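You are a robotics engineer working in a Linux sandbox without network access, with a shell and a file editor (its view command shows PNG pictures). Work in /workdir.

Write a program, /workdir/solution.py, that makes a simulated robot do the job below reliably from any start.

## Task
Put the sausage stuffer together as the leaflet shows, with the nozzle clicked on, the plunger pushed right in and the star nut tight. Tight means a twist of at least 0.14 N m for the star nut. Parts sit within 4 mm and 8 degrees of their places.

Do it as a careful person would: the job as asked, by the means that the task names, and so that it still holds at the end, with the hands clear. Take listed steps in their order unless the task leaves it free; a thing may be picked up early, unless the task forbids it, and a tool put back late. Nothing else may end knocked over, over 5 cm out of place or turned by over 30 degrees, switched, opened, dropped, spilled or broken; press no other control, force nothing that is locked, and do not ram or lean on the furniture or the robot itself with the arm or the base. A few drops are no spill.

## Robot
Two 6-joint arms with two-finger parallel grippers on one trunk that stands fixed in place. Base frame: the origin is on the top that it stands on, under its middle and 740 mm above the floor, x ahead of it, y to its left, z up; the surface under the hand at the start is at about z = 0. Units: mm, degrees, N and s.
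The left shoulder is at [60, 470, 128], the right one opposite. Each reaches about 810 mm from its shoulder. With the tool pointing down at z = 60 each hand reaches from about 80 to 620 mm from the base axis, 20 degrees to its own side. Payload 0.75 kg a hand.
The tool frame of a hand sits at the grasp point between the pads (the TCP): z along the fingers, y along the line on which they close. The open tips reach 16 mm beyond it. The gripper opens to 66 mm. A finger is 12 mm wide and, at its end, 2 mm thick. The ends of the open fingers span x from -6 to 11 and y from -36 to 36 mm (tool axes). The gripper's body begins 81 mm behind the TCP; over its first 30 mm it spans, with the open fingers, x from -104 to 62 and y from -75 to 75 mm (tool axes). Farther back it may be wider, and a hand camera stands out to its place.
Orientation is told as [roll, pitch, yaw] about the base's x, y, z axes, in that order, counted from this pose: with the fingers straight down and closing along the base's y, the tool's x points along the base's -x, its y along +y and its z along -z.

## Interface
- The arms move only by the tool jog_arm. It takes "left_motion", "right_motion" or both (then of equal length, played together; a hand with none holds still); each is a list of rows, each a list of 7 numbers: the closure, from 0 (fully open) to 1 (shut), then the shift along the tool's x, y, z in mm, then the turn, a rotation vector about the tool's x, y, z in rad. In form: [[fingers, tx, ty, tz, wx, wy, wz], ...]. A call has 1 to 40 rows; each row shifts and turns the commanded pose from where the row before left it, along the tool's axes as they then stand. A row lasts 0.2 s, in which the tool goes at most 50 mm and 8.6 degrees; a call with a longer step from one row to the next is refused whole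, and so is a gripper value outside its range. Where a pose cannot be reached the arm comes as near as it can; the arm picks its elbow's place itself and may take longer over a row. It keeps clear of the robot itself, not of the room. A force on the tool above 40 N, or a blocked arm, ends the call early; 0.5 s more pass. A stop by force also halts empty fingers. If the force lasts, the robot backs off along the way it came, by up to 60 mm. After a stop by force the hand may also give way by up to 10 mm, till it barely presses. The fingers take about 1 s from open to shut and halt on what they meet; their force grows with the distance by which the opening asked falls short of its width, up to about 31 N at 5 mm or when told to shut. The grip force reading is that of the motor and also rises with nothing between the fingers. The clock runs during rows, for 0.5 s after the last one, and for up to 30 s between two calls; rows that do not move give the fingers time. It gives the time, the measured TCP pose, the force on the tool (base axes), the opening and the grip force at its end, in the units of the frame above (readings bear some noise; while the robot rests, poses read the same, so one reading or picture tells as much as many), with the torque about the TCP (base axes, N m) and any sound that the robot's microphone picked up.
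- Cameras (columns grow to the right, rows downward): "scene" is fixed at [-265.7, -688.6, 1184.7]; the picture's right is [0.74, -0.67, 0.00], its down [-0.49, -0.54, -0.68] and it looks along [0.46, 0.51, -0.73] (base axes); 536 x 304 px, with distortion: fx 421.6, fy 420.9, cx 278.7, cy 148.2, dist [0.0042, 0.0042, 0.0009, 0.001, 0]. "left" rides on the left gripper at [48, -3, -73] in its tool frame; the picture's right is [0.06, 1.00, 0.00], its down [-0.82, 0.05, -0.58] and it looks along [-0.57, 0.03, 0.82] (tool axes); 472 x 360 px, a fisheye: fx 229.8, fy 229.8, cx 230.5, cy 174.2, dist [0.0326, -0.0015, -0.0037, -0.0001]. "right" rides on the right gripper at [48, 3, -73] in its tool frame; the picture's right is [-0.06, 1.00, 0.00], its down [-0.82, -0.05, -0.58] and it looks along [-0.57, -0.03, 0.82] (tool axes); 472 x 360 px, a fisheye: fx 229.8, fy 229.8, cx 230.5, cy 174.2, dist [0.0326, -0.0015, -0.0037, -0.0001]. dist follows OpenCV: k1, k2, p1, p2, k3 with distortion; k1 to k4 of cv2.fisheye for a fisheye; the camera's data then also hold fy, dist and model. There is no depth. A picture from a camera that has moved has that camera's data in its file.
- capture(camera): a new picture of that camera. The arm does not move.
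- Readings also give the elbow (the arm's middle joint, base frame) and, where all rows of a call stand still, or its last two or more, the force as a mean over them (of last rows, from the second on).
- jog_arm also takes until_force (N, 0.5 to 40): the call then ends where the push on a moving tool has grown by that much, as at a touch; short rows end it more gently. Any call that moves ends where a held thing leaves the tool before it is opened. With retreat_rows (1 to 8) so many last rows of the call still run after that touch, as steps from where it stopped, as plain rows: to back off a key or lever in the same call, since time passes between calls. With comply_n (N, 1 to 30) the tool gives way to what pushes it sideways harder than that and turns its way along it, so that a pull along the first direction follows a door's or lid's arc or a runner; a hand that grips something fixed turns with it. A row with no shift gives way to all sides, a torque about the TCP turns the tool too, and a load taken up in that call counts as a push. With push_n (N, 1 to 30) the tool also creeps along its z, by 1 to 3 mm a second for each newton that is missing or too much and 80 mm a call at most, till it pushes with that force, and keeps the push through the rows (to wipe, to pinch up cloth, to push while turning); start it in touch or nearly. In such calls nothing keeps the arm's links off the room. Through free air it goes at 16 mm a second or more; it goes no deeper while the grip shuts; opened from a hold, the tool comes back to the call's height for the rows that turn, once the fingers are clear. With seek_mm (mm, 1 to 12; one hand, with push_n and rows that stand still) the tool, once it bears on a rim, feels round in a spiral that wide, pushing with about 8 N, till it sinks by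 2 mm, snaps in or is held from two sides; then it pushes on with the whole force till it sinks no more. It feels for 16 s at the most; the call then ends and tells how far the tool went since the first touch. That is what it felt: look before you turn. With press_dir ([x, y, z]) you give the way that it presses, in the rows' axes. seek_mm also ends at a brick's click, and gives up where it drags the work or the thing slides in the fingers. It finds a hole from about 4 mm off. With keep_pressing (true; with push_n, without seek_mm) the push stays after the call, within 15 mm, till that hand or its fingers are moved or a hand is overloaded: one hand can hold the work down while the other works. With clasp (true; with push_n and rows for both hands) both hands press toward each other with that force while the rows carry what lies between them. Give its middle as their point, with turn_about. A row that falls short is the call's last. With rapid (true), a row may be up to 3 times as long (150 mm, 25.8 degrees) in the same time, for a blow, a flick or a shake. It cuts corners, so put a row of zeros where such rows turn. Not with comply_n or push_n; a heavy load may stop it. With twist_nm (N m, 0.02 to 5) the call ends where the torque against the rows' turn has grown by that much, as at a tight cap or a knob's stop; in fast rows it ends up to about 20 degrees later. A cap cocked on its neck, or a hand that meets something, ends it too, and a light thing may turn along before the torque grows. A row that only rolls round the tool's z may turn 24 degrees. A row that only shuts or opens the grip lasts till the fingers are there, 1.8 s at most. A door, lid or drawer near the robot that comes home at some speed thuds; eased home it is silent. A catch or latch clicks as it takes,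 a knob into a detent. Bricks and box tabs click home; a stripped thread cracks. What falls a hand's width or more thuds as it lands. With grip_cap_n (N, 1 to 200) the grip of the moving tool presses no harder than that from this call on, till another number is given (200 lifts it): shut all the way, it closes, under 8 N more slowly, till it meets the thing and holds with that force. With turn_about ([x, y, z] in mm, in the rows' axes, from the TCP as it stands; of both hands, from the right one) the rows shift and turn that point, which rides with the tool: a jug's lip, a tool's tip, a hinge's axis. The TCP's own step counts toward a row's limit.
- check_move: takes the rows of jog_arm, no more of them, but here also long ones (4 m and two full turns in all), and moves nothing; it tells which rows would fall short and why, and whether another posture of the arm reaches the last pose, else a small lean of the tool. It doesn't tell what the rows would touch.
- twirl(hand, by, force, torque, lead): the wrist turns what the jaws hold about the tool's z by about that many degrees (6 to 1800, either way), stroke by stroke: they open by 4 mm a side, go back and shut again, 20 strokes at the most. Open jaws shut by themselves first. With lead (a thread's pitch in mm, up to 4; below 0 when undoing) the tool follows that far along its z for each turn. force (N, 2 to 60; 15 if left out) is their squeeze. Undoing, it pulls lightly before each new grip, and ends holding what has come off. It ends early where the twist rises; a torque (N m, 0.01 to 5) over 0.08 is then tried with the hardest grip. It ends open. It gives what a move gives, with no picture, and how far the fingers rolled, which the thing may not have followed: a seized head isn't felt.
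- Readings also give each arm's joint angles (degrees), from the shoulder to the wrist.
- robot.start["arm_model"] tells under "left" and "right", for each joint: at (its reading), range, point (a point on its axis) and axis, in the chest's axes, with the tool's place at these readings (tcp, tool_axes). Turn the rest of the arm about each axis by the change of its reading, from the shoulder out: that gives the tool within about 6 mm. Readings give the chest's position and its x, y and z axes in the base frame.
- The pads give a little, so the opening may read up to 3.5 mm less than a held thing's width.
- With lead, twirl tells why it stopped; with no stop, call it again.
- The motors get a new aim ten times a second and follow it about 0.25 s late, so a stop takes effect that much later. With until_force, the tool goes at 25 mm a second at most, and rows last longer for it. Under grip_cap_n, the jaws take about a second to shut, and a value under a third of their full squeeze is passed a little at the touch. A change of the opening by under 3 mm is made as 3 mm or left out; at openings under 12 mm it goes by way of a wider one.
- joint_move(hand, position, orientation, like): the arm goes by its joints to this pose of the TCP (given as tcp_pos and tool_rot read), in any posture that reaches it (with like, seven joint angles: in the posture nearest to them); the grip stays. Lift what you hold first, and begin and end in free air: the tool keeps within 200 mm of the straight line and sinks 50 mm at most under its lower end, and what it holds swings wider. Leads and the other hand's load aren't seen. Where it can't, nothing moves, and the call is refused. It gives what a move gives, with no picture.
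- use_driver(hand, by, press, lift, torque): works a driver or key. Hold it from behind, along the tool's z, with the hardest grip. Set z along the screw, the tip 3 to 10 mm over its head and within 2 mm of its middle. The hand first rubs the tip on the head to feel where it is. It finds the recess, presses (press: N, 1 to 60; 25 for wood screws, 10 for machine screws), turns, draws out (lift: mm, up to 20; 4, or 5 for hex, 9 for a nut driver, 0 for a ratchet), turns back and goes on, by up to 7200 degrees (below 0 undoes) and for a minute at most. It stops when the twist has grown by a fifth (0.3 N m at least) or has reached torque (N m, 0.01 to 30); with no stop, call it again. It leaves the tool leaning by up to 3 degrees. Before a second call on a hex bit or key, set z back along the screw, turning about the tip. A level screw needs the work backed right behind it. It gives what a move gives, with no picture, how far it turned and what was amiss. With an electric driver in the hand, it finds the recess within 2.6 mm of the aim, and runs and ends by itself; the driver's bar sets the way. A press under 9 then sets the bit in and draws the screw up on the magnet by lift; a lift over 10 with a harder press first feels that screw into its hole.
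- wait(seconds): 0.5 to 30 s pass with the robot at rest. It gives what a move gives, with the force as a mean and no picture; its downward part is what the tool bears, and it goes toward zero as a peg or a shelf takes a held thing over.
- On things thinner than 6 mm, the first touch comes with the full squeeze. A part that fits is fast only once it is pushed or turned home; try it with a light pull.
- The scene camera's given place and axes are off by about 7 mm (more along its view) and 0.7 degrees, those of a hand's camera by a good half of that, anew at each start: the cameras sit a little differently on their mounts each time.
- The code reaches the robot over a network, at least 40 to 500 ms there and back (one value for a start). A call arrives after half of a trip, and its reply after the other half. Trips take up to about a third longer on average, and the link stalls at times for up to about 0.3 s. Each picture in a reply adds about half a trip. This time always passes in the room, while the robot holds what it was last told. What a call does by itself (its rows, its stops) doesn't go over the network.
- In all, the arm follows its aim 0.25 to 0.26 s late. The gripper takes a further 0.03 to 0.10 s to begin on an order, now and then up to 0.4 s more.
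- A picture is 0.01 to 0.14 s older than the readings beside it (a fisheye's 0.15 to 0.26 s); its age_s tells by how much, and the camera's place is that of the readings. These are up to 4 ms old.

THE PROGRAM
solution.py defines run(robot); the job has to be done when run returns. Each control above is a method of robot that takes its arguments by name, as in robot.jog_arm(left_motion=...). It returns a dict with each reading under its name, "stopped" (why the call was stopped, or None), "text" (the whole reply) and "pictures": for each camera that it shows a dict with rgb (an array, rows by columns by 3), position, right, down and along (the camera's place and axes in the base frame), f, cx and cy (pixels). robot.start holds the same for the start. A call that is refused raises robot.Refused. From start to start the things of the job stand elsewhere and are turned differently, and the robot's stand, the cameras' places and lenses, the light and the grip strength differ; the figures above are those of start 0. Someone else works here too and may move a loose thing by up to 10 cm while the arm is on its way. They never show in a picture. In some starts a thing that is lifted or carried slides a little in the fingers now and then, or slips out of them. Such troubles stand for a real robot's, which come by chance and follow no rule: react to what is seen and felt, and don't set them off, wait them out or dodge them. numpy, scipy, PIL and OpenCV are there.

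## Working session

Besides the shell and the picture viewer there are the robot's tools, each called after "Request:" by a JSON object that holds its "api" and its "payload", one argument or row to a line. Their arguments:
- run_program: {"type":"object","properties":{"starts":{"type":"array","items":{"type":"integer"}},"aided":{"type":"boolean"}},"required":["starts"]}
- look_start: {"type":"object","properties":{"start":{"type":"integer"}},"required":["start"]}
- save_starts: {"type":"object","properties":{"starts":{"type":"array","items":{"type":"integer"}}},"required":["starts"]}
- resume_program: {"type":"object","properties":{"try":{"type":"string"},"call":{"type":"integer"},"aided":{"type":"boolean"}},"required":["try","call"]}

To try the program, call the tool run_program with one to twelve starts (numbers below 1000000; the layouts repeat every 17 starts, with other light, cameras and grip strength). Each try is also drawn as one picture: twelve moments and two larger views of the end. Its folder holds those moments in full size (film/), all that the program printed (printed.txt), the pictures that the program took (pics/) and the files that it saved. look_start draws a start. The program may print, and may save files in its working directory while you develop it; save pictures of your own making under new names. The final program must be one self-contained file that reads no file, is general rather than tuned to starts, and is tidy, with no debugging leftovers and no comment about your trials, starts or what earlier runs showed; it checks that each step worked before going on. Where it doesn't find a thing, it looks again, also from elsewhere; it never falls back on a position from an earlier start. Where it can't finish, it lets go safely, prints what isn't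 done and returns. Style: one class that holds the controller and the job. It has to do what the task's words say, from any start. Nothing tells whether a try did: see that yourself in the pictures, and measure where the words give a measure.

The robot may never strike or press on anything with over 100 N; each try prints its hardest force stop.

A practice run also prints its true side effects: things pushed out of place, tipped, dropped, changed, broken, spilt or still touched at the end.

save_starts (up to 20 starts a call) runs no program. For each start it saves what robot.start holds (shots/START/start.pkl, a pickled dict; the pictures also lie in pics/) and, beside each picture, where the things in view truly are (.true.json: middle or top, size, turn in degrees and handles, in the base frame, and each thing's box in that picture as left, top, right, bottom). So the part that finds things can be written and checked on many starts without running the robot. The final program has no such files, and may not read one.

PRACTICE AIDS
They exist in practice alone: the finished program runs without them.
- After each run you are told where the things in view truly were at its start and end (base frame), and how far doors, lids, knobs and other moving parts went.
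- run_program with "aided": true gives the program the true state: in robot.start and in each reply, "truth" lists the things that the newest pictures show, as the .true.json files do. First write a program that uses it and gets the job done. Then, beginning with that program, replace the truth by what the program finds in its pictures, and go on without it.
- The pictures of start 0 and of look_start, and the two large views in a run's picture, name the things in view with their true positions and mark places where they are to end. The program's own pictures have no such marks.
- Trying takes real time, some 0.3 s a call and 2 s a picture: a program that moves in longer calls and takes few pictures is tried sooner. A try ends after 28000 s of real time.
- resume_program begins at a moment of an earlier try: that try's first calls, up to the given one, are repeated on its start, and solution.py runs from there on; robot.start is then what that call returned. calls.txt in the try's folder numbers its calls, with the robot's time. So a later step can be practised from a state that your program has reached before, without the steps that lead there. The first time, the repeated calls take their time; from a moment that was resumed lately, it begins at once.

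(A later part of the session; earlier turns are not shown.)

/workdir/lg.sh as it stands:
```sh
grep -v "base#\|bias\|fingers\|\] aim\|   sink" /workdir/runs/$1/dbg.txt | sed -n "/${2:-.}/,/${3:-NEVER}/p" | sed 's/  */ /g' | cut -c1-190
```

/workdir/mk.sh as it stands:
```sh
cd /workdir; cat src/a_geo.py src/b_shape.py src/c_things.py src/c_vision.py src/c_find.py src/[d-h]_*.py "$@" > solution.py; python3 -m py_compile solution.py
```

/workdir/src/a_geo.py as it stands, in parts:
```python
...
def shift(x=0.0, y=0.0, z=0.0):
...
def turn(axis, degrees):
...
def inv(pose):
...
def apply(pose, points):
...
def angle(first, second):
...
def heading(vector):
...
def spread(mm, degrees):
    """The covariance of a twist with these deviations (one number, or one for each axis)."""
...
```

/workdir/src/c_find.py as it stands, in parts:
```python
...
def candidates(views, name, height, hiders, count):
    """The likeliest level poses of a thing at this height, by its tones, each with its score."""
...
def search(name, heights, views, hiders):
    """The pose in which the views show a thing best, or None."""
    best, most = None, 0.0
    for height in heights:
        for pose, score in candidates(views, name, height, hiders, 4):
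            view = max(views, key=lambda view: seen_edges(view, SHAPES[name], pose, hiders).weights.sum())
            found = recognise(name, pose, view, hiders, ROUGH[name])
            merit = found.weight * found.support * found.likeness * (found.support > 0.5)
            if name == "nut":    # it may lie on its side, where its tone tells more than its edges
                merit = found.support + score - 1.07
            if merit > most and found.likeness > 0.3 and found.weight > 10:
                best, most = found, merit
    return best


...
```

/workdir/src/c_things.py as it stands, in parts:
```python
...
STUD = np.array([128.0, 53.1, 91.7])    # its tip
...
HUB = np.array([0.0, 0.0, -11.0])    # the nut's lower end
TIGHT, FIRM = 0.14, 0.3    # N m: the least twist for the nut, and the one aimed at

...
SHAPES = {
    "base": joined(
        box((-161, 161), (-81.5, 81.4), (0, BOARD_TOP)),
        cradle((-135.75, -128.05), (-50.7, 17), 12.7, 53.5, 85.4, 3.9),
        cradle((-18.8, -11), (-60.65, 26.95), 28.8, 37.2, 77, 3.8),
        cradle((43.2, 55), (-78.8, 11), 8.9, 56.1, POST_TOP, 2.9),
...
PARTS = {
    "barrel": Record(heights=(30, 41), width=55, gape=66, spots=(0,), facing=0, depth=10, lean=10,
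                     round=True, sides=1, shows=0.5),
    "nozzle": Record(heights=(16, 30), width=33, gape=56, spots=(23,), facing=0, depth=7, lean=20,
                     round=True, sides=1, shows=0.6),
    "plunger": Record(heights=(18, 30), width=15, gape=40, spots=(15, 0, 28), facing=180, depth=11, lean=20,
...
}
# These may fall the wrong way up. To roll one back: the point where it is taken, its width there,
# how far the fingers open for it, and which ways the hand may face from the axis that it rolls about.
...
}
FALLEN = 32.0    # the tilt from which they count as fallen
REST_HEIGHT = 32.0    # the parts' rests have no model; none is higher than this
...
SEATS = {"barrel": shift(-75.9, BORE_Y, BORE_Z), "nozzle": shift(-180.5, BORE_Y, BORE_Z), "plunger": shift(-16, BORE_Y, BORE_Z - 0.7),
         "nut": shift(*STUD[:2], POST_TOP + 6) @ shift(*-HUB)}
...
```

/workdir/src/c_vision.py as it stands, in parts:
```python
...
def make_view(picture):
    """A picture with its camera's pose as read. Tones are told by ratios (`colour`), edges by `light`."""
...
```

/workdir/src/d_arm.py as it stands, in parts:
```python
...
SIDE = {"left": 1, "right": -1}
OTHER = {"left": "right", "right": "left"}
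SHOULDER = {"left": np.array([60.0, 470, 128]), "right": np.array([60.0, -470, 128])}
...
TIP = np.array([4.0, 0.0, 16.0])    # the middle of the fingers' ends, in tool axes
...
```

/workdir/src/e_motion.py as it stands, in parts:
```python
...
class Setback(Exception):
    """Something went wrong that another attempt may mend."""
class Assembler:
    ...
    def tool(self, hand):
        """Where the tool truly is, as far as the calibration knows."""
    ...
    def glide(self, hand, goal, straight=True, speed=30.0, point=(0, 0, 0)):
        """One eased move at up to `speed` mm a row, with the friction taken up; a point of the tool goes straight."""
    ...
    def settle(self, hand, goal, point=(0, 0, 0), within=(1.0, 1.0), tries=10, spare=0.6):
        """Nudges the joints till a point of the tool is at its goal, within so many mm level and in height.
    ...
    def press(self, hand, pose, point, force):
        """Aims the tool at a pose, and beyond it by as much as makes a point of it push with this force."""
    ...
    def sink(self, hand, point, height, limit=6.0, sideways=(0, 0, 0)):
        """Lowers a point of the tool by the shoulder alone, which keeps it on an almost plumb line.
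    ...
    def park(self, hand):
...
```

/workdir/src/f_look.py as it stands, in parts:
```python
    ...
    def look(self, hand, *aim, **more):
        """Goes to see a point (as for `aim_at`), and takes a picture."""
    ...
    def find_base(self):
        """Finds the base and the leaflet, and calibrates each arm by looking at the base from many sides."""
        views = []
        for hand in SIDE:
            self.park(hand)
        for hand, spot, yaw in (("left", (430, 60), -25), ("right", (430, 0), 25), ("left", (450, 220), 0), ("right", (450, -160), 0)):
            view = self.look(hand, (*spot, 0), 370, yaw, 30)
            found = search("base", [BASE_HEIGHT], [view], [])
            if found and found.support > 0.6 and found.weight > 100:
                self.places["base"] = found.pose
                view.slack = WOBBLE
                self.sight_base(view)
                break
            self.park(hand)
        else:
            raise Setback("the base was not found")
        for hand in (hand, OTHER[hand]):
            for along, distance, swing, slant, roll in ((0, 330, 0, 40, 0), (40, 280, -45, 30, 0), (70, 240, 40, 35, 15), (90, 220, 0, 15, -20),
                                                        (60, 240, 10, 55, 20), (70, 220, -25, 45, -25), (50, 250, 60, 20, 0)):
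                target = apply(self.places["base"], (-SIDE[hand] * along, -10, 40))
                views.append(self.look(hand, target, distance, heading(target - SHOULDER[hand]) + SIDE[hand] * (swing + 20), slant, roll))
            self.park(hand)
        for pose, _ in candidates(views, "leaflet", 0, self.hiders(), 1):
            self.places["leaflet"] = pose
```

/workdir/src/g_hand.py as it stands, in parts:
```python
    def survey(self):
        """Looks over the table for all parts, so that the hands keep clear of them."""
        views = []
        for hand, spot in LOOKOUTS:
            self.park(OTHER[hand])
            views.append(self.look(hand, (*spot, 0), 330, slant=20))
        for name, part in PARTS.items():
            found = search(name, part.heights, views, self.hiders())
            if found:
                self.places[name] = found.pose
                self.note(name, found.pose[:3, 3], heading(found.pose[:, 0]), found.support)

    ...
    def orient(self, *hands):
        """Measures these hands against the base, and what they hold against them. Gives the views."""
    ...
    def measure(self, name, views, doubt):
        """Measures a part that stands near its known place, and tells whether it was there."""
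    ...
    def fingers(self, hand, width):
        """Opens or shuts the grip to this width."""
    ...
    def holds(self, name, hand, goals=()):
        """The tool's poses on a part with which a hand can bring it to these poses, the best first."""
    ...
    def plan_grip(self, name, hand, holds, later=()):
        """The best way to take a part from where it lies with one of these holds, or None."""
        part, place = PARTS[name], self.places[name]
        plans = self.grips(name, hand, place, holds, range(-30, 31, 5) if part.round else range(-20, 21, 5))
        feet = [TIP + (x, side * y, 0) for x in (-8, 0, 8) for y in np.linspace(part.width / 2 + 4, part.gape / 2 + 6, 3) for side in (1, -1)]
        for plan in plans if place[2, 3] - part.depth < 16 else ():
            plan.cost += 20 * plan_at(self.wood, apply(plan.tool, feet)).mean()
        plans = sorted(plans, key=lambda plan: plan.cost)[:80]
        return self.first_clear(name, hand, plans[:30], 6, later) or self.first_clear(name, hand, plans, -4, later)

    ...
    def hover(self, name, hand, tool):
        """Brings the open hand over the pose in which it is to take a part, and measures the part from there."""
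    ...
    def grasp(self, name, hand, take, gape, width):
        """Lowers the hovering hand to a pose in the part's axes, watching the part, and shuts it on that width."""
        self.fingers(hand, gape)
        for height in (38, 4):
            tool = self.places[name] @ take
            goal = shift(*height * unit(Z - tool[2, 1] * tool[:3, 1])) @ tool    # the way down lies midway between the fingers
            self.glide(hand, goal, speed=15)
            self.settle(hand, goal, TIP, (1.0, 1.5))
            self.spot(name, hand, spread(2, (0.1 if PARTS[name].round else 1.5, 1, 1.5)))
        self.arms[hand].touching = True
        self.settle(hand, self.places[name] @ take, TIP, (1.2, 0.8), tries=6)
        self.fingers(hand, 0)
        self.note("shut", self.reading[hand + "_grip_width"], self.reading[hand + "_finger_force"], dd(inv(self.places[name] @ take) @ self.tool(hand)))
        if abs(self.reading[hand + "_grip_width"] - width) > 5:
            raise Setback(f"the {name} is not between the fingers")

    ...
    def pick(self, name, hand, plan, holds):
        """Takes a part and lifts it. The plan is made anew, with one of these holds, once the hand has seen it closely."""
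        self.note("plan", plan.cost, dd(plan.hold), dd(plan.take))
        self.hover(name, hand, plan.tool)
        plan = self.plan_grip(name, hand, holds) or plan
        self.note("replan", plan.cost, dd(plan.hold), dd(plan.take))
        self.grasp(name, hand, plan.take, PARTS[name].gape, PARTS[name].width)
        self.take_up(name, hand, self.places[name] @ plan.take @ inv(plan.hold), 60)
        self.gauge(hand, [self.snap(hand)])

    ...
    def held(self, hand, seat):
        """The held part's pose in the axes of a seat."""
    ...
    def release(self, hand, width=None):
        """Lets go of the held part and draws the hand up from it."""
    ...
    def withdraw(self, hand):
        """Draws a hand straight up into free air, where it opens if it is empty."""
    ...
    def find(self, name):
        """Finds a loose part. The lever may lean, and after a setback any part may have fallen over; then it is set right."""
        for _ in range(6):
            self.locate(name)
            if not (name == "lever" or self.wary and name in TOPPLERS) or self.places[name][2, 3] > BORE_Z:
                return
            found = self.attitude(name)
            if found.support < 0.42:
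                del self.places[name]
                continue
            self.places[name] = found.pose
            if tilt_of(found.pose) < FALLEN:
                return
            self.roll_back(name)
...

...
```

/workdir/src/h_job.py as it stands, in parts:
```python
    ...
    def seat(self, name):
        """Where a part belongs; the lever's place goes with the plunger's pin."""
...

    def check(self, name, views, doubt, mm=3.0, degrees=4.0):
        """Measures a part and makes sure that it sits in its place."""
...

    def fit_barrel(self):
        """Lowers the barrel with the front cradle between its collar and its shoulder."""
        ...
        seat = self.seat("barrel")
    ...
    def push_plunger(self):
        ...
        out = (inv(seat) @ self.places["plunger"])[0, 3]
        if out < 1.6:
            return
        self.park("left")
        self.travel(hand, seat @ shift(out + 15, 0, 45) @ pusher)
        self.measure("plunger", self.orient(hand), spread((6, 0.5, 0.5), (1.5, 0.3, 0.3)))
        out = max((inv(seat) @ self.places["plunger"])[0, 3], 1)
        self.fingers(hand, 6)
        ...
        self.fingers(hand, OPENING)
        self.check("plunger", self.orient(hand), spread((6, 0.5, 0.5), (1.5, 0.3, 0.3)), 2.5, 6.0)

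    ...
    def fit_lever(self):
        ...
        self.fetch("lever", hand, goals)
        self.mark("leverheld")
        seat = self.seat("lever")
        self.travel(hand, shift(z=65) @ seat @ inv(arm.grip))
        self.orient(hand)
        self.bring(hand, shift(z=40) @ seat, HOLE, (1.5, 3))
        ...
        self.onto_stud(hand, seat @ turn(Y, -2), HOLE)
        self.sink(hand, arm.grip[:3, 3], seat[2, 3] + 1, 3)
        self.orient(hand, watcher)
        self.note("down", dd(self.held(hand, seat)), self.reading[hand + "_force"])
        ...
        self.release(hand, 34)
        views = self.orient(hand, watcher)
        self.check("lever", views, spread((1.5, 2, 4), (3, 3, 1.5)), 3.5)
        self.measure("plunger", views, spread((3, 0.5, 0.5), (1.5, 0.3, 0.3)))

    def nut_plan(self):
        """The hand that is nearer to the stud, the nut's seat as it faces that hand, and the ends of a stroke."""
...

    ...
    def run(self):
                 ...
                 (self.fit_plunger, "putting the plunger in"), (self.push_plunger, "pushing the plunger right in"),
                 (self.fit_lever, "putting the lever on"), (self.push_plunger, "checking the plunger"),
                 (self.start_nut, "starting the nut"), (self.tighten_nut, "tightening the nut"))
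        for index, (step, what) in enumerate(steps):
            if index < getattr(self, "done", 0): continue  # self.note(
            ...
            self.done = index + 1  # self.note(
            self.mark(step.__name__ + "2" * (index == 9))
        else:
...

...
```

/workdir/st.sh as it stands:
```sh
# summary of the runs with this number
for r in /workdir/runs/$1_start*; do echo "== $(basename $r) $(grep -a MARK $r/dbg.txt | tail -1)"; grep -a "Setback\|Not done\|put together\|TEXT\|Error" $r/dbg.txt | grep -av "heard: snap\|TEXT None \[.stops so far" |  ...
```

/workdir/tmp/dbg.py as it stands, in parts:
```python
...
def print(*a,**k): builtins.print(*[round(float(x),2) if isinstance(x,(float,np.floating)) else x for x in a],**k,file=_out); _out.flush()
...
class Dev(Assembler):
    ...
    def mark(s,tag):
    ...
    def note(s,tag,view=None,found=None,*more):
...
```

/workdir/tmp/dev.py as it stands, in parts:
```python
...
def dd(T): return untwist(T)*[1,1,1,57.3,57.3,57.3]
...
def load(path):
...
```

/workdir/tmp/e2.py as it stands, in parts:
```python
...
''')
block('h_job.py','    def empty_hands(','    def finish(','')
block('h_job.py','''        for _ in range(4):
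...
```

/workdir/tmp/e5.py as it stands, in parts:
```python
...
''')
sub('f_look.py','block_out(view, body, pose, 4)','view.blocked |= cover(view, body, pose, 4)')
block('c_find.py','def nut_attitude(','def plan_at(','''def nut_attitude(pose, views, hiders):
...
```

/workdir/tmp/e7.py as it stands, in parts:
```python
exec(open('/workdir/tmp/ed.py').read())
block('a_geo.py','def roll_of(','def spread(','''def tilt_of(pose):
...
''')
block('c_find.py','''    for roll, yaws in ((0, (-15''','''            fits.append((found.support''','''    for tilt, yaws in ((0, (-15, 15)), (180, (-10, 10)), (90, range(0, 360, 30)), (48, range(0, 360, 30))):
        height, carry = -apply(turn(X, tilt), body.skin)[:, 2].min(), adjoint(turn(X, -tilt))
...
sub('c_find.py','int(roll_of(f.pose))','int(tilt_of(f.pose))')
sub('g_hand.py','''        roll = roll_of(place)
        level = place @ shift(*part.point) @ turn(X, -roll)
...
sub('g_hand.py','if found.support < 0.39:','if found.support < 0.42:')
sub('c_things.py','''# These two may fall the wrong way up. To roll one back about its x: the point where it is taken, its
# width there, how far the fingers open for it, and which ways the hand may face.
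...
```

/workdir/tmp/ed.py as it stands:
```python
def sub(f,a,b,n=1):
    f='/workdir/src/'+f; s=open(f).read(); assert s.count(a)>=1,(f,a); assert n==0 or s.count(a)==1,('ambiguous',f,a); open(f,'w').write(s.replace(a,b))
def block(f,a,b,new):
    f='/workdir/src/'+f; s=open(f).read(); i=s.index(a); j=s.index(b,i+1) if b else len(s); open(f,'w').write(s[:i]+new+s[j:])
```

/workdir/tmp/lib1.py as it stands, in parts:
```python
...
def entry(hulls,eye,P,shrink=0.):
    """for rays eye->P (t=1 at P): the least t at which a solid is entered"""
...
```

```bash
cd /workdir && python3 - <<'EOF'
exec(open('tmp/ed.py').read())
sub('c_find.py','''if merit > most and found.likeness > 0.3 and found.weight > 10:''','''if merit > most and found.likeness > (0.55 if name == "lever" else 0.3) and found.weight > 10:''')
sub('g_hand.py','''            self.park(OTHER[hand])
            view = self.look(hand, (*spot, 0), 300, heading(way) + min(count, 3) * self.chance.uniform(-10, 10), 15)
''','''            swing, slant = min(count, 3) * self.chance.uniform(-10, 10), 15
            if hint is not None and name == "lever" and count > 1:    # on its edge it hardly shows from above
                swing, slant = self.chance.choice((-60, 60)), 40
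            self.park(OTHER[hand])
            view = self.look(hand, (*spot, 0), 300, heading(way) + swing, slant)
''')
sub('g_hand.py','''            if found.support < 0.42:''','''            if found.support < TOPPLERS[name].shows:''')
block('c_things.py','# These may fall','FALLEN =','''# These may fall the wrong way up. To roll one back: the point where it is taken, its width there, how far
# the fingers open for it, which ways the hand may face from the axis that it rolls about, and the share of
# its edges that shows at least in close views.
TOPPLERS = {
    "plunger": Record(point=(-93, 0, 0), width=46, gape=57, facings=(0, 180), shows=0.42),
    "lever": Record(point=(40, 0, 0), width=6, gape=32, facings=(0, 180), shows=0.6),
    "nut": Record(point=(0, 0, 2.5), width=33, gape=52, facings=(90, -90), shows=0.42),
}
''')
sub('g_hand.py','''        plans = sorted(plans, key=lambda plan: plan.cost)[:80]
''','''        plans = sorted(plans, key=lambda plan: plan.cost + self.wary * self.chance.uniform(0, 2))[:80]
''')
sub('g_hand.py','''        self.settle(hand, self.places[name] @ take, TIP, (1.2, 0.8), tries=6)
''','''        self.settle(hand, self.places[name] @ take, TIP, (1.2, 0.8), tries=6)
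        if apply(self.tool(hand), TIP)[2] > apply(self.places[name] @ take, TIP)[2] + 4:
            raise Setback(f"the fingers land on something by the {name}")
''')
sub('f_look.py','''                views.append(self.look(hand, target, distance, heading(target - SHOULDER[hand]) + SIDE[hand] * (swing + 20), slant, roll))
''','''                view = self.look(hand, target, distance, heading(target - SHOULDER[hand]) + SIDE[hand] * (swing + 20), slant, roll)
                views += [view] * (slant >= 40)    # these show the leaflet
''')
block('h_job.py','    def check(self, name','    def fit_barrel','''    def sits(self, name, views, doubt, mm, degrees):
        """Measures a part, and tells whether it sits in its place within so many mm and degrees."""
        shows = self.measure(name, views, doubt)
        miss = inv(self.seat(name)) @ self.places[name]
        axes = {"barrel": [X], "nozzle": [X], "nut": [Z]}.get(name, [X, Z])
        return shows and np.linalg.norm(miss[:3, 3]) < mm and max(angle(miss[:3, :3] @ axis, axis) for axis in axes) < degrees

    def look_over(self, name, hand):
        """Views of a part's place from two sides."""
        target = self.seat(name)[:3, 3]
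        self.park(OTHER[hand])
        return [self.look(hand, target, 230, heading(target - SHOULDER[hand]) + swing, 35) for swing in (-35, 35)]

    def check(self, name, views, doubt, mm=3.0, degrees=4.0):
        """Makes sure that a part sits in its place; in doubt, it is looked at again."""
        if not (self.sits(name, views, doubt, mm, degrees) or self.sits(name, self.look_over(name, views[0].hand), 4 * doubt, mm, degrees)):
            raise Setback(f"the {name} does not sit in its place")

''')
sub('h_job.py','''        if out < 1.6:
            return
''','')
sub('h_job.py','''        self.measure("plunger", self.orient(hand), spread((6, 0.5, 0.5), (1.5, 0.3, 0.3)))
''','''        self.measure("plunger", self.orient(hand), SLIDING)
''')
sub('h_job.py','''self.check("plunger", self.orient(hand), spread((6, 0.5, 0.5), (1.5, 0.3, 0.3)), 2.5, 6.0)''','''self.check("plunger", self.orient(hand), SLIDING, 3.0, 6.0)''')
sub('c_things.py','''TIGHT, FIRM =''','''SLIDING = spread((6, 0.5, 0.5), (1.5, 0.3, 0.3))    # how far off the plunger may be in its guide
TIGHT, FIRM =''')
block('h_job.py','''        self.sink(hand, arm.grip[:3, 3], seat[2, 3] + 1, 3)
        self.orient(hand, watcher)''','    def nut_plan','''        for force in (0, 2.5, -2.5, 2.5):    # eased from side to side, the slot finds the pin
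            if self.held(hand, seat)[2, 3] > 4:
                self.sink(hand, arm.grip[:3, 3], seat[2, 3] + 1, 3, force * seat[:3, 1])
        self.orient(hand, watcher)
        self.note("down", dd(self.held(hand, seat)), self.reading[hand + "_force"])
        if self.held(hand, seat)[2, 3] > 12:
            raise Setback("the lever does not go down on the pin")
        self.release(hand, 34)
        self.check("lever", self.orient(hand, watcher), spread((1.5, 2, 4), (3, 3, 1.5)), 7.0, 6.0)

    def check_lever(self):
        """Makes sure that lever and plunger are in place. If the plunger has been drawn out, the lever pushes it back."""
        views = self.look_over("lever", "right")
        home = self.sits("plunger", views, SLIDING, 3.0, 6.0)
        self.check("lever", views, spread((1.5, 3, 3), (2, 2, 2)), 7.0, 6.0)
        if home:
            return
        plans = [(hand, self.plan_grip("lever", hand, self.holds("lever", hand))) for hand in SIDE]
        if not any(plan for _, plan in plans):
            raise Setback("the lever is out of reach")
        hand, plan = min(plans, key=lambda entry: entry[1].cost if entry[1] else np.inf)
        self.hover("lever", hand, plan.tool)
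        self.grasp("lever", hand, plan.take, PARTS["lever"].gape, PARTS["lever"].width)
        base = self.places["base"]
        self.places.update(plunger=base @ SEATS["plunger"], lever=base @ SEATS["lever"])
        self.press(hand, self.places["lever"] @ plan.take, TIP, 3 * -self.places["lever"][:3, 1])
        self.press(hand, self.tool(hand), TIP, np.zeros(3))
        self.fingers(hand, 34)
        self.withdraw(hand)
        self.check("plunger", self.look_over("lever", "right"), SLIDING, 4.5, 6.0)

''')
block('h_job.py','''                 (self.fit_lever, "putting the lever on")''','''        for index, (step''','''                 (self.fit_lever, "putting the lever on"), (self.check_lever, "checking lever and plunger"),
                 (self.start_nut, "starting the nut"), (self.tighten_nut, "tightening the nut"),
                 (self.check_nozzle, "checking the nozzle again"), (self.check_lever, "checking lever and plunger again"))
''')
sub('h_job.py','''"2" * (index == 9)''','''"2" * (index > 11)''')
EOF
python3 - <<'EOF'
exec(open('/workdir/tmp/dev.py').read())
print(SEATS['lever'][:3,:3])
for run in ('046_start52','046_start54','046_start55','046_start60','047_start50','044_start45','044_start46','044_start48'):
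    d=pickle.load(open(f'/workdir/runs/{run}/log.pkl','rb'))
    n=[i for i,v in enumerate(d['views']) if 'leaflet' in v.places][0]
    vs=[d['views'][n-14+k] for k in (0,4,5,7,11,12)]
    for v in vs: w=make_view(v.lens); v.colour,v.light=w.colour,w.light
    c=candidates(vs,'leaflet',0,[(SHAPES['base'],d['places']['base'])],1); print(run,(np.round(c[0][0][:2,3]).tolist(),int(heading(c[0][0][:,0])),round(float(c[0][1]),2)),end='; ')
EOF
```

```text
[[-0.59  0.81  0.  ]
 [-0.81 -0.59  0.  ]
 [ 0.    0.    1.  ]]
046_start52 ([597.0, -3.0], -90, 0.7); 046_start54 ([570.0, 42.0], -84, 0.66); 046_start55 ([513.0, 168.0], -90, 0.66); 046_start60 ([594.0, 114.0], -84, 0.65); 047_start50 ([606.0, 150.0], -90, 0.71); 044_start45 ([555.0, 63.0], -90, 0.69); 044_start46 ([543.0, 249.0], -81, 0.63); 044_start48 ([603.0, 138.0], -93, 0.66); 
```

```bash
cd /workdir && python3 - <<'EOF'
exec(open('tmp/ed.py').read())
sub('h_job.py','''        self.check("lever", self.orient(hand, watcher), spread((1.5, 2, 4), (3, 3, 1.5)), 7.0, 6.0)
''','''        views = self.orient(hand, watcher)
        self.measure("plunger", views, SLIDING)
        self.check("lever", views, spread((1.5, 2, 4), (3, 3, 1.5)), 7.0, 6.0)
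''')
EOF
cat > tmp/xe.py <<'EOF'
def script(a):
    """whole job; the lever is pulled outward before it is let go, and each first check fails"""
    rel,sits,seen=a.release,a.sits,set()
    def release(hand,width=None):
        arm=a.arms[hand]
        if arm.load=='lever' and width==34 and 'pull' not in seen:
            seen.add('pull'); print('Setback INJECT pull')
            S=shift(*apply(a.places['base'],STUD))
            a.glide(hand,S@turn(Z,5)@inv(S)@a.tool(hand),speed=5)
        rel(hand,width)
    def s2(name,*k):
        r=sits(name,*k)
        if name not in seen: seen.add(name); print('Setback INJECT doubt',name,r); return False
        return r
    type(a).release=lambda s,*k: release(*k); type(a).sits=lambda s,*k: s2(*k)
    a.run()
EOF
sh mk.sh tmp/dbg.py tmp/xe.py
```

```text
(no output)
```

Request:
{"api": "run_program", "payload": {
  "starts": [60,55,57,52,49,58],
  "aided": true
}}

```text
start 60: the program ran to its end; ended at 1655 s after 1081 calls; force stops 0; side effects: none; picture: runs/048_start60/film.png
truly, at the start (base frame, mm): stuffer barrel middle [285.0, 239.0, 42.0], turned 5.0 degrees; plunger middle [244.0, -76.0, 33.0], turned -96.0 degrees; stuffer lever middle [491.0, -247.0, 18.0], turned 20.0 degrees; sausage nozzle middle [459.0, 365.0, 30.0], turned -113.0 degrees; star nut middle [473.0, 284.0, 11.0], turned -106.0 degrees; plunger rest middle [244.0, -68.0, 14.0], turned -96.0 degrees; barrel rest middle [281.0, 241.0, 15.0], turned -85.0 degrees; nozzle rest middle [459.0, 360.0, 13.0], turned -93.0 degrees; lever rest middle [467.0, -280.0, 8.0], turned -169.0 degrees; leaflet middle [682.0, 111.0, 133.0], turned -86.0 degrees
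truly, at the end (base frame, mm): stuffer barrel middle [419.0, 119.0, 68.0], turned -1.0 degrees; plunger middle [420.0, 56.0, 68.0], turned -89.0 degrees; stuffer lever middle [401.0, -21.0, 78.0], turned 144.0 degrees; sausage nozzle middle [419.0, 225.0, 68.0], turned -166.0 degrees; star nut middle [490.0, -85.0, 93.0], turned 92.0 degrees; nozzle rest middle [459.0, 360.0, 13.0], turned -93.0 degrees; barrel rest middle [281.0, 241.0, 15.0], turned -85.0 degrees; lever rest middle [467.0, -280.0, 8.0], turned -169.0 degrees

start 55: the program ran to its end; ended at 1656 s after 877 calls; force stops 0; side effects: none; picture: runs/048_start55/film.png
truly, at the start (base frame, mm): stuffer barrel middle [100.0, 159.0, 42.0], turned 22.0 degrees; plunger middle [123.0, -172.0, 33.0], turned -117.0 degrees; stuffer lever middle [394.0, -205.0, 6.0], turned -175.0 degrees; sausage nozzle middle [195.0, 370.0, 30.0], turned -108.0 degrees; star nut middle [376.0, 300.0, 11.0], turned 18.0 degrees; leaflet middle [608.0, 157.0, 133.0], turned -90.0 degrees; nozzle rest middle [195.0, 364.0, 13.0], turned -88.0 degrees; meat basin middle [580.0, 580.0, 36.0], turned -90.0 degrees; lever rest middle [380.0, -290.0, 8.0], turned 180.0 degrees; barrel rest middle [96.0, 159.0, 15.0], turned -68.0 degrees
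truly, at the end (base frame, mm): stuffer barrel middle [319.0, 119.0, 68.0], turned -179.0 degrees; plunger middle [320.0, 56.0, 68.0], turned -89.0 degrees; stuffer lever middle [301.0, -20.0, 78.0], turned 143.0 degrees; sausage nozzle middle [319.0, 225.0, 67.0], turned 178.0 degrees; star nut middle [390.0, -85.0, 93.0], turned -141.0 degrees; nozzle rest middle [197.0, 362.0, 13.0], turned -95.0 degrees; lever rest middle [380.0, -290.0, 8.0], turned 180.0 degrees; meat basin middle [580.0, 580.0, 36.0], turned -90.0 degrees; plunger rest middle [126.0, -165.0, 14.0], turned -117.0 degrees; barrel rest middle [96.0, 160.0, 15.0], turned -68.0 degrees; leaflet middle [608.0, 157.0, 133.0], turned -90.0 degrees

start 57: the program ran to its end; ended at 1636 s after 977 calls; force stops 0; side effects: none; picture: runs/048_start57/film.png
truly, at the start (base frame, mm): stuffer barrel middle [224.0, 174.0, 42.0], turned 21.0 degrees; plunger middle [223.0, -130.0, 33.0], turned -115.0 degrees; stuffer lever middle [480.0, -390.0, 8.0], turned -141.0 degrees; sausage nozzle middle [268.0, 372.0, 30.0], turned -141.0 degrees; star nut middle [458.0, 276.0, 11.0], turned 172.0 degrees; plunger rest middle [226.0, -123.0, 14.0], turned -115.0 degrees; barrel rest middle [220.0, 174.0, 15.0], turned -69.0 degrees; nozzle rest middle [265.0, 367.0, 13.0], turned -121.0 degrees; leaflet middle [662.0, 73.0, 133.0], turned -83.0 degrees; lever rest middle [551.0, -314.0, 8.0], turned -167.0 degrees
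truly, at the end (base frame, mm): stuffer barrel middle [420.0, 119.0, 68.0], turned -1.0 degrees; plunger middle [420.0, 58.0, 68.0], turned -90.0 degrees; stuffer lever middle [401.0, -19.0, 78.0], turned 143.0 degrees; sausage nozzle middle [419.0, 225.0, 68.0], turned -179.0 degrees; star nut middle [490.0, -85.0, 93.0], turned 31.0 degrees; nozzle rest middle [265.0, 368.0, 13.0], turned -121.0 degrees; barrel rest middle [220.0, 174.0, 15.0], turned -69.0 degrees; lever rest middle [551.0, -314.0, 8.0], turned -167.0 degrees; plunger rest middle [225.0, -123.0, 14.0], turned -115.0 degrees

start 52: the program ran to its end; ended at 1946 s after 1193 calls; force stops 0; side effects: none; picture: runs/048_start52/film.png
truly, at the start (base frame, mm): stuffer barrel middle [238.0, 155.0, 42.0], turned 30.0 degrees; plunger middle [207.0, -64.0, 33.0], turned -109.0 degrees; stuffer lever middle [388.0, -239.0, 8.0], turned -69.0 degrees; sausage nozzle middle [289.0, 354.0, 30.0], turned -108.0 degrees; star nut middle [447.0, 273.0, 11.0], turned 78.0 degrees; nozzle rest middle [289.0, 348.0, 13.0], turned -88.0 degrees; plunger rest middle [210.0, -57.0, 14.0], turned -109.0 degrees; barrel rest middle [234.0, 155.0, 15.0], turned -60.0 degrees; lever rest middle [411.0, -235.0, 8.0], turned -169.0 degrees; leaflet middle [693.0, -14.0, 133.0], turned -89.0 degrees
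truly, at the end (base frame, mm): stuffer barrel middle [419.0, 119.0, 68.0], turned -1.0 degrees; plunger middle [420.0, 56.0, 68.0], turned -89.0 degrees; stuffer lever middle [400.0, -20.0, 78.0], turned 143.0 degrees; sausage nozzle middle [419.0, 225.0, 68.0], turned -178.0 degrees; star nut middle [490.0, -85.0, 93.0], turned -148.0 degrees; nozzle rest middle [289.0, 348.0, 13.0], turned -88.0 degrees; lever rest middle [411.0, -235.0, 8.0], turned -169.0 degrees; barrel rest middle [234.0, 155.0, 15.0], turned -59.0 degrees

start 49: the program ran to its end; ended at 2028 s after 1806 calls; force stops 0; side effects: none; picture: runs/048_start49/film.png
truly, at the start (base frame, mm): stuffer barrel middle [192.0, 80.0, 42.0], turned -22.0 degrees; plunger middle [120.0, -192.0, 33.0], turned -66.0 degrees; stuffer lever middle [467.0, -201.0, 6.0], turned 87.0 degrees; sausage nozzle middle [136.0, 237.0, 30.0], turned -80.0 degrees; star nut middle [440.0, 162.0, 11.0], turned 42.0 degrees; barrel rest middle [189.0, 83.0, 15.0], turned -112.0 degrees; nozzle rest middle [138.0, 232.0, 13.0], turned -60.0 degrees; plunger rest middle [116.0, -185.0, 14.0], turned -66.0 degrees; lever rest middle [380.0, -390.0, 8.0], turned 180.0 degrees; leaflet middle [601.0, 15.0, 133.0], turned -90.0 degrees
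truly, at the end (base frame, mm): stuffer barrel middle [320.0, 19.0, 68.0], turned -1.0 degrees; plunger middle [321.0, -46.0, 68.0], turned -90.0 degrees; stuffer lever middle [458.0, -262.0, 14.0], turned 88.0 degrees; sausage nozzle middle [320.0, 125.0, 68.0], turned -1.0 degrees; star nut middle [353.0, -306.0, 11.0], turned 137.0 degrees; lever rest middle [381.0, -390.0, 8.0], turned 180.0 degrees; nozzle rest middle [138.0, 232.0, 13.0], turned -60.0 degrees; meat basin middle [580.0, 480.0, 36.0], turned -90.0 degrees; plunger rest middle [116.0, -185.0, 14.0], turned -67.0 degrees

start 58: the program ran to its end; ended at 1281 s after 856 calls; force stops 0; side effects: none; picture: runs/048_start58/film.png
truly, at the start (base frame, mm): stuffer barrel middle [227.0, 212.0, 42.0], turned 33.0 degrees; plunger middle [199.0, -20.0, 33.0], turned -66.0 degrees; stuffer lever middle [431.0, -126.0, 6.0], turned -136.0 degrees; sausage nozzle middle [463.0, 399.0, 30.0], turned -146.0 degrees; star nut middle [547.0, 420.0, 11.0], turned -43.0 degrees; barrel rest middle [223.0, 212.0, 15.0], turned -57.0 degrees; nozzle rest middle [460.0, 395.0, 13.0], turned -126.0 degrees; leaflet middle [649.0, 166.0, 133.0], turned -92.0 degrees; plunger rest middle [196.0, -13.0, 14.0], turned -66.0 degrees
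truly, at the end (base frame, mm): stuffer barrel middle [419.0, 219.0, 68.0], turned -1.0 degrees; plunger middle [420.0, 158.0, 68.0], turned -89.0 degrees; stuffer lever middle [402.0, 82.0, 78.0], turned 143.0 degrees; sausage nozzle middle [419.0, 325.0, 68.0], turned -2.0 degrees; star nut middle [490.0, 15.0, 93.0], turned -33.0 degrees; nozzle rest middle [460.0, 395.0, 13.0], turned -126.0 degrees; barrel rest middle [223.0, 212.0, 15.0], turned -57.0 degrees; lever rest middle [485.0, -195.0, 8.0], turned -178.0 degrees
```

```bash
cd /workdir; sh st.sh 048 110 | grep -v INJECT; for r in 60 55 52 58 57; do echo "== $r"; sh lg.sh 048_start$r "INJECT pull" | grep -a "part#.*\(plunger\|lever\)\|shut 2[23]" | sed 's/l0.00.*ypr [-0-9. ]*//; s/part#[0-9,]*//' | tr '\n' ';' | cut -c1-560; echo; done
```

```text
== 048_start49 MARK leverheld call 1569 t=1807
Setback while putting the lever on: the lever does not sit in its place
Setback while putting the lever on: the lever does not go on the stud
Setback while putting the lever on: the lever does not go on the stud
Setback while putting the lever on: the lever does not go on the stud
Setback while putting the lever on: the lever does not go on the stud
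Setback while putting the lever on: the lever does not go down on the pin
Setback while putting the lever on: the lever does not go on the stud
Not done: putting the lever on, checking lever and plunger, starting the nut, tightening the nut, checking the
== 048_start52 MARK check_lever2 call 1192 t=1940
Setback while checking lever and plunger: the plunger does not sit in its place
Setback while checking lever and plunger: the plunger does not sit in its place
Setback while checking lever and plunger: the plunger does not sit in its place
 [878] TEXT None ['right hand out of reach, approached as far as the arm can: row 22 (row 22: joint 6 at its e
Setback while starting the nut: the right arm falls short
The stuffer is put together.
== 048_start55 MARK check_lever2 call 876 t=1649
 [862] TEXT None ["right hand out of reach, approached as far as the arm can: row 1 (row 1: the arm can't take
The stuffer is put together.
== 048_start57 MARK check_lever2 call 976 t=1630
The stuffer is put together.
== 048_start58 MARK check_lever2 call 855 t=1275
The stuffer is put together.
== 048_start60 MARK check_lever2 call 1080 t=1649
Setback while checking lever and plunger: the plunger does not sit in its place
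Setback while checking lever and plunger: the plunger does not sit in its place
The stuffer is put together.
== 60
  s0.77 w69 plunger [ 7.6 0.3 -1.7 1.2 0.6 0.4];  s0.86 w227 lever [-1.1 5.6 0.7 0.9 -0.2 2.6];  s0.85 w311 lever [-1.2 5.6 0.4 -0.6 -0.1 2.7];  s0.85 w97 plunger [10.6 -0.1 -0.1 1.3 0.5 -0.2];  s0.73 w285 lever [-1.1 0.1 -1.7 -3. 0.5 0. ];877s [599] shut 23.5 32.4 [-0.1 2. -0.7 -1. -0.2 0.5];  s0.77 w97 plunger [11.4 -0.2 -0.1 0.2 0.3 -0.7];  s0.76 w119 plunger [11.4 -0.6 -0.2 0. -0.1 -0.3];  s0.78 w91 plunger [11.1 -0.5 -0.2 0.2 -0.1 -0.3];  s0.72 w266 lever [-0.8 -0.7 -1.7 -0.2 0.5 -0.5];960s [654] shut 23.5 33.1 [-1.2 3.7 -0.4 -0.3 -0.1 -0. ];  s0.85

== 55
  s0.87 w99 plunger [ 5.2 -1.1 0. 0.3 -0.1 0.1];  s0.91 w272 lever [-1.5 1.2 0.5 0.5 -0.4 0.6];  s0.74 w298 lever [-1.1 0.1 -1.1 -2. 0. 0.2];  s0.85 w96 plunger [ 5.4 -1. -0. 0.3 -0. 0. ];  s0.74 w297 lever [-1.2 -0.3 -0.8 -2. 0. 0. ];971s [551] shut 23.5 32.1 [-0.4 -1.1 -0.6 0.8 -0. -0.1];  s0.87 w99 plunger [ 2.5 0.1 0. -0.2 -0. 0.2];  s0.87 w100 plunger [ 2.6 0.2 -0.1 -0.1 -0. 0.2];  s0.75 w267 lever [-0.7 -3.2 -1. -1.1 -0.1 -2.1];

== 52
  s0.80 w87 plunger [ 6.5 -1.1 0.5 -0.4 0.3 0.1];  s0.89 w213 lever [-1. 1.6 1.4 -0.5 -0.3 1.3];  s0.79 w288 lever [-1.3 1.6 0.2 -1.1 -0.3 1.4];  s0.81 w93 plunger [ 7.3 -1.1 0.3 -0.3 -0.3 -0.3];  s0.71 w281 lever [-1.1 -0.6 -1. -2.9 0.3 0.3];1057s [712] shut 23.5 33.1 [ 1.3 0.1 -1.8 -0.1 -0. -0.2];  s0.77 w87 plunger [ 5.2 0.2 0.5 -0.9 0.1 -0. ];  s0.76 w94 plunger [ 5. 0. 0.3 -0.3 -0. 0.4];  s0.78 w91 plunger [ 5.3 -0.2 0.2 0.1 -0. 0.4];  s0.70 w283 lever [-0.6 -3.4 -1.2 -1.8 0.5 -2.3];1134s [761] shut 23.6 33.0 [-0. -1. -0.8 0.3 -0.2 -0.1];  s0.76 w92

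== 58
  s0.84 w105 plunger [ 8.6 -1.2 0.2 0.3 -0.4 0.3];  s0.89 w217 lever [-0.8 1.6 1. 0.4 0.4 1. ];  s0.83 w332 lever [-1.6 1.8 0.2 -1.5 -0.5 0.9];  s0.73 w79 plunger [ 9.3 -1.5 0.7 0.6 0.1 0.3];  s0.74 w229 lever [-1.1 -0.5 -1.2 -1.5 0.1 0.1];699s [502] shut 23.7 27.7 [-0.3 0.6 -0. -0.1 -0.1 -0.1];  s0.76 w73 plunger [ 0.2 -0.7 0.3 -0.6 -0. 0.8];  s0.76 w77 plunger [ 0.7 -0.6 1.3 -1.3 0.2 0.5];  s0.85 w271 lever [-0.5 -2.9 0.4 -0.2 -0.1 -1.5];

== 57
  s0.89 w74 plunger [ 4.5 -0.8 0.8 0.4 0.1 0. ];  s0.94 w175 lever [ 0.9 1.8 1.2 -0.4 -0.3 1.6];  s0.84 w318 lever [ 0.4 1.9 0.5 -0.9 -0.2 1.5];  s0.84 w91 plunger [ 5.4 -0.9 0.7 0.7 0.2 -0.1];  s0.75 w271 lever [ 0.4 -0.1 -1.3 -2.8 0.4 0.5];1031s [641] shut 23.5 25.0 [-0.1 0.6 -2.4 -0.1 -0. -0.1];  s0.84 w85 plunger [ 0.7 0. 0. 0.2 -0. 0.1];  s0.84 w88 plunger [ 0.7 0.2 -0. -0. -0. 0.1];  s0.75 w261 lever [-0.4 -1.5 -0.8 -1.2 0.2 -1.4];
```

```bash
cd /workdir && sh lg.sh 048_start49 "INJECT pull" | grep -av "wig\|bring\|spot\|plan\|located\|attitudes" | sed 's/l0.00//' | cut -c1-135 | head -44
```

```text
Setback INJECT pull
 part#95,96 s0.77 w65  [317.2 -42.7 67.2] ypr -90.5 -0.1 0.6 plunger [-1.2 -0.7 -0.2 0.3 0.2 0.1]
 part#95,96 s0.87 w261  [ 292.5 -131.1 78.6] ypr 148.9 -0.2 0.8 lever [-1.1 11.1 0.3 0.9 -0.1 6.3]
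Setback INJECT doubt lever False
 part#97,98 s0.76 w278  [ 292.6 -130. 76.9] ypr 148.5 -0.7 -1.3 lever [-0.6 10.2 -1.4 -1.3 0.3 5.9]
Setback while putting the lever on: the lever does not sit in its place
784s [549] shut 23.5 32.9 [ 0.5 -0.2 -0.2 -0.4 0.2 -0.1]
 gauge#103 s0.89 w138  [ 291.6 -133.2 132. ] ypr 149.8 -0.3 0.5 lever 23.5 [-0.4 1.2 -0.3 0. 0.1 0.7]
MARK leverheld call 552 t=787
 gauge#104 s0.90 w140  [ 298.1 -122.6 146.8] ypr 142.5 0.0 0.0 lever 23.5 [ 0. -0.1 -0. 0.1 -0.1 0.1]
 gauge#105,106 s0.88 w236  [ 298.3 -121.3 118.5] ypr 142.5 -0.2 0.4 lever 23.5 [ 0.2 -0.1 0.7 0.2 -0.3 -0. ]
 gauge#107,108 s0.87 w234  [ 298.3 -121.1 109. ] ypr 142.5 1.9 0.5 lever 23.5 [-0. 0.1 -0.5 0.3 0.1 0. ]
803s [566] over [0.2 0.6 7.1]
 gauge#109,110 s0.88 w236  [ 297.6 -122.1 106.2] ypr 142.7 2.0 -0.0 lever 23.5 [-0.4 -0. -0.1 -0.1 -0.1 -0.1]
814s [580] over [-0.3 -0.2 4.2]
 gauge#111,112 s0.87 w238  [ 300.5 -122.8 95.9] ypr 142.0 -1.5 1.2 lever 23.5 [ 1.1 0.3 2.1 -0.1 2.8 -0.1]
827s [597] on [ 1.4 -2.4 0.5]
 gauge#113,114 s0.86 w236  [ 298.9 -122.9 111.7] ypr 142.7 2.2 -0.6 lever 23.5 [-0.9 -0.1 0.6 0. 0.2 -0.2]
834s [605] over [ 1. -0.8 9.2]
 gauge#115,116 s0.88 w241  [ 297.9 -121.7 106. ] ypr 142.8 1.8 -0.5 lever 23.5 [ 0.3 0.3 0. -0. -0.1 -0. ]
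846s [620] over [0.1 0.4 4.3]
 gauge#117,118 s0.88 w244  [ 297.7 -121.2 95.7] ypr 142.9 -0.8 0.8 lever 23.5 [ 0.2 0. 1.9 -0.1 2.4 -0. ]
853s [630] on [-0.3 0.6 -1.1]
 gauge#119,120 s0.88 w243  [ 297.5 -122.4 113.5] ypr 142.7 1.5 -0.2 lever 23.5 [ 0. -0.4 0.4 0. 0.5 -0. ]
859s [637] over [ 0.5 0.2 12.4]
 gauge#121,122 s0.85 w237  [ 296.7 -123.1 105.4] ypr 142.8 1.8 -0.2 lever 23.5 [-0.2 0.2 0.1 0.2 -0.1 0. ]
865s [644] over [-0.2 -0.2 3.7]
 gauge#123,124 s0.88 w258  [ 297. -122.7 96.2] ypr 143.1 -0.3 0.8 lever 23.5 [-0.3 0.2 1.4 -0.3 2. -0. ]
872s [654] on [-0.8 -0.7 -1.4]
 gauge#125,126 s0.88 w256  [ 296.9 -120. 113.3] ypr 142.8 1.3 0.2 lever 23.5 [ 0.3 -0. 0.3 0.4 0.1 0. ]
878s [660] over [-0. 1.1 12.5]
 gauge#127,128 s0.85 w248  [ 297.5 -120.8 106.9] ypr 142.6 2.0 -0.2 lever 23.5 [-0.1 -0.2 -0. -0.1 -0.1 0.1]
882s [666] over [0.4 0.1 4.7]
 gauge#129,130 s0.86 w258  [ 297.1 -122.7 95.8] ypr 142.8 -0.6 0.8 lever 23.5 [-0.3 -0.1 1.2 -0.2 1.9 0.1]
890s [676] on [-1.1 -1.1 -1.3]
 gauge#131,132 s0.84 w252  [ 299.1 -122.8 112.8] ypr 142.8 2.0 -0.2 lever 23.5 [ 0.4 0.1 0.6 -0.2 0.1 -0.1]
896s [683] over [ 0.5 0.3 10.7]
 gauge#133,134 s0.85 w257  [ 298.4 -123.3 106.5] ypr 143.1 1.9 -0.2 lever 23.5 [-0. 0.3 -0.4 -0. 0. 0.1]
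905s [694] over [0. 0.3 4.7]
 gauge#135,136 s0.86 w263  [ 298.3 -123.6 95.7] ypr 143.2 -0.7 1.3 lever 23.5 [-0.1 -0.6 2.2 -0.1 2.3 0. ]
912s [703] on [ 0.6 -1.5 -1.3]
 gauge#137,138 s0.85 w260  [ 298.3 -121.5 111.6] ypr 142.5 2.0 -0.3 lever 23.5 [ 0.3 0.3 0.1 -0.1 -0.1 -0.1]
920s [713] over [-0.7 -0.6 9.5]
 gauge#139,140 s0.86 w264  [ 298.4 -121.9 105. ] ypr 143.0 1.7 -0.2 lever 23.5 [-0.2 -0.1 -0.2 -0.1 0.1 0. ]
```

```bash
cd /workdir && grep -ah "out of reach" runs/04[68]*/dbg.txt runs/03[0-9]*/dbg.txt | sed 's/  */ /g' | cut -c1-330 | head -8; python3 - <<'EOF'
import pickle,numpy as np
exec(open('/workdir/tmp/dev.py').read())
for run,n in (('048_start52',878),('048_start55',862)):
    d=pickle.load(open(f'/workdir/runs/{run}/log.pkl','rb'))
    for c in d['calls'][n-3:n+1]:
        r=c[3]; print(c[0],c[1],len(list(c[2].values())[0]) if c[1]=='jog_arm' else '',r.get('right_joint angles'),r.get('right_tcp_pos'))
print(pickle.load(open('/workdir/shots/0/start.pkl','rb'))['arm_model']['right'].keys() if isinstance(pickle.load(open('/workdir/shots/0/start.pkl','rb'))['arm_model']['right'],dict) else '')
am=pickle.load(open('/workdir/shots/0/start.pkl','rb'))['arm_model']['right']
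print([j['range'] for j in (am['joints'] if 'joints' in am else am)])
EOF
```

```text
 [797] TEXT None ["right hand out of reach, approached as far as the arm can: row 1 (row 1: the arm can't take that pose from this posture; short by 0.0 mm and 3.0 degrees)", 'stops so far: 1, the hardest at 40 N']
 [878] TEXT None ['right hand out of reach, approached as far as the arm can: row 22 (row 22: joint 6 at its end (1 is at the shoulder); short by 3.0 mm and 3.0 degrees)']
 [862] TEXT None ["right hand out of reach, approached as far as the arm can: row 1 (row 1: the arm can't take that pose from this posture; short by 0.0 mm and 3.0 degrees)"]
 [345] TEXT None ["right hand out of reach, approached as far as the arm can: row 3 (row 3: the arm would meet the robot's body; short by 7.0 mm and 1.0 degrees)"]
 [346] TEXT None ["right hand out of reach, approached as far as the arm can: row 1 (row 1: the arm would meet the robot's body; short by 10.0 mm and 1.0 degrees)"]
 [347] TEXT None ["right hand out of reach, approached as far as the arm can: row 1 (row 1: the arm would meet the robot's body; short by 9.0 mm and 1.0 degrees)"]
 [348] TEXT None ["right hand out of reach, approached as far as the arm can: row 1 (row 1: the arm would meet the robot's body; short by 9.0 mm and 1.0 degrees)"]
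 [349] TEXT None ["right hand out of reach, approached as far as the arm can: row 1 (row 1: the arm would meet the robot's body; short by 9.0 mm and 1.0 degrees)"]
876 capture  None None
877 jog_arm 3 [11.1, -4.9, 0.0, 126.6, 21.0, 76.3, -128.5] [276.2, -356.8, 95.4]
878 jog_arm 39 [25.7, 4.0, 0.0, 119.5, 1.5, 81.9, -175.2] [278.2, -359.4, 77.1]
879 jog_arm 3 [25.7, 4.0, 0.0, 119.5, 1.5, 81.9, -175.2] [278.5, -359.3, 77.2]
860 jog_arm 3 [45.5, 25.7, 0.0, 78.4, 10.3, 66.9, -48.0] [391.6, -85.3, 105.2]
861 jog_arm 3 [46.4, 24.6, 0.0, 80.2, 7.9, 64.2, -39.6] [391.8, -84.9, 104.9]
862 jog_arm 3 [46.4, 24.6, 0.0, 80.2, 8.0, 64.2, -39.7] [391.8, -84.8, 105.0]
863 jog_arm 9 [46.3, 23.7, 0.0, 70.2, 7.6, 76.1, -41.5] [392.9, -83.9, 163.6]
dict_keys(['at', 'range', 'point', 'axis', 'slides', 'tcp', 'tool_axes'])Traceback (most recent call last):
  File "<stdin>", line 9, in <module>
TypeError: string indices must be integers, not 'str'
```

```bash
cd /workdir && python3 - <<'EOF'
exec(open('tmp/ed.py').read())
sub('h_job.py','''        views = self.orient(hand, watcher)
        self.measure("plunger", views, SLIDING)
        self.check("lever", views, spread((1.5, 2, 4), (3, 3, 1.5)), 7.0, 6.0)
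''','''        self.check("lever", self.orient(hand, watcher), spread((1.5, 2, 4), (3, 3, 1.5)), 14.0, 8.0)
''')
sub('h_job.py','''        self.mark("leverheld")
''','''        self.mark("leverheld")
        if self.wary:    # the pin may have been shifted
            self.measure("plunger", self.look_over("plunger", watcher), SLIDING)
''')
sub('h_job.py','''        self.press(hand, self.places["lever"] @ plan.take, TIP, 3 * -self.places["lever"][:3, 1])
''','''        for force in (4, 7):
            self.press(hand, self.places["lever"] @ plan.take, TIP, -force * self.places["lever"][:3, 1])
''')
sub('h_job.py','''self.look_over("lever", "right"), SLIDING, 4.5, 6.0)''','''self.look_over("lever", "right"), SLIDING, 4.0, 6.0)''')
sub('g_hand.py','''        plan = self.plan_grip(name, hand, holds) or plan
''','''        first, plan = plan, self.plan_grip(name, hand, holds) or plan
        if angle(first.tool[:3, 1], plan.tool[:3, 1]) > 45:
            self.hover(name, hand, plan.tool)
''')
EOF
sh mk.sh tmp/dbg.py tmp/xd.py
```

```text
(no output)
```

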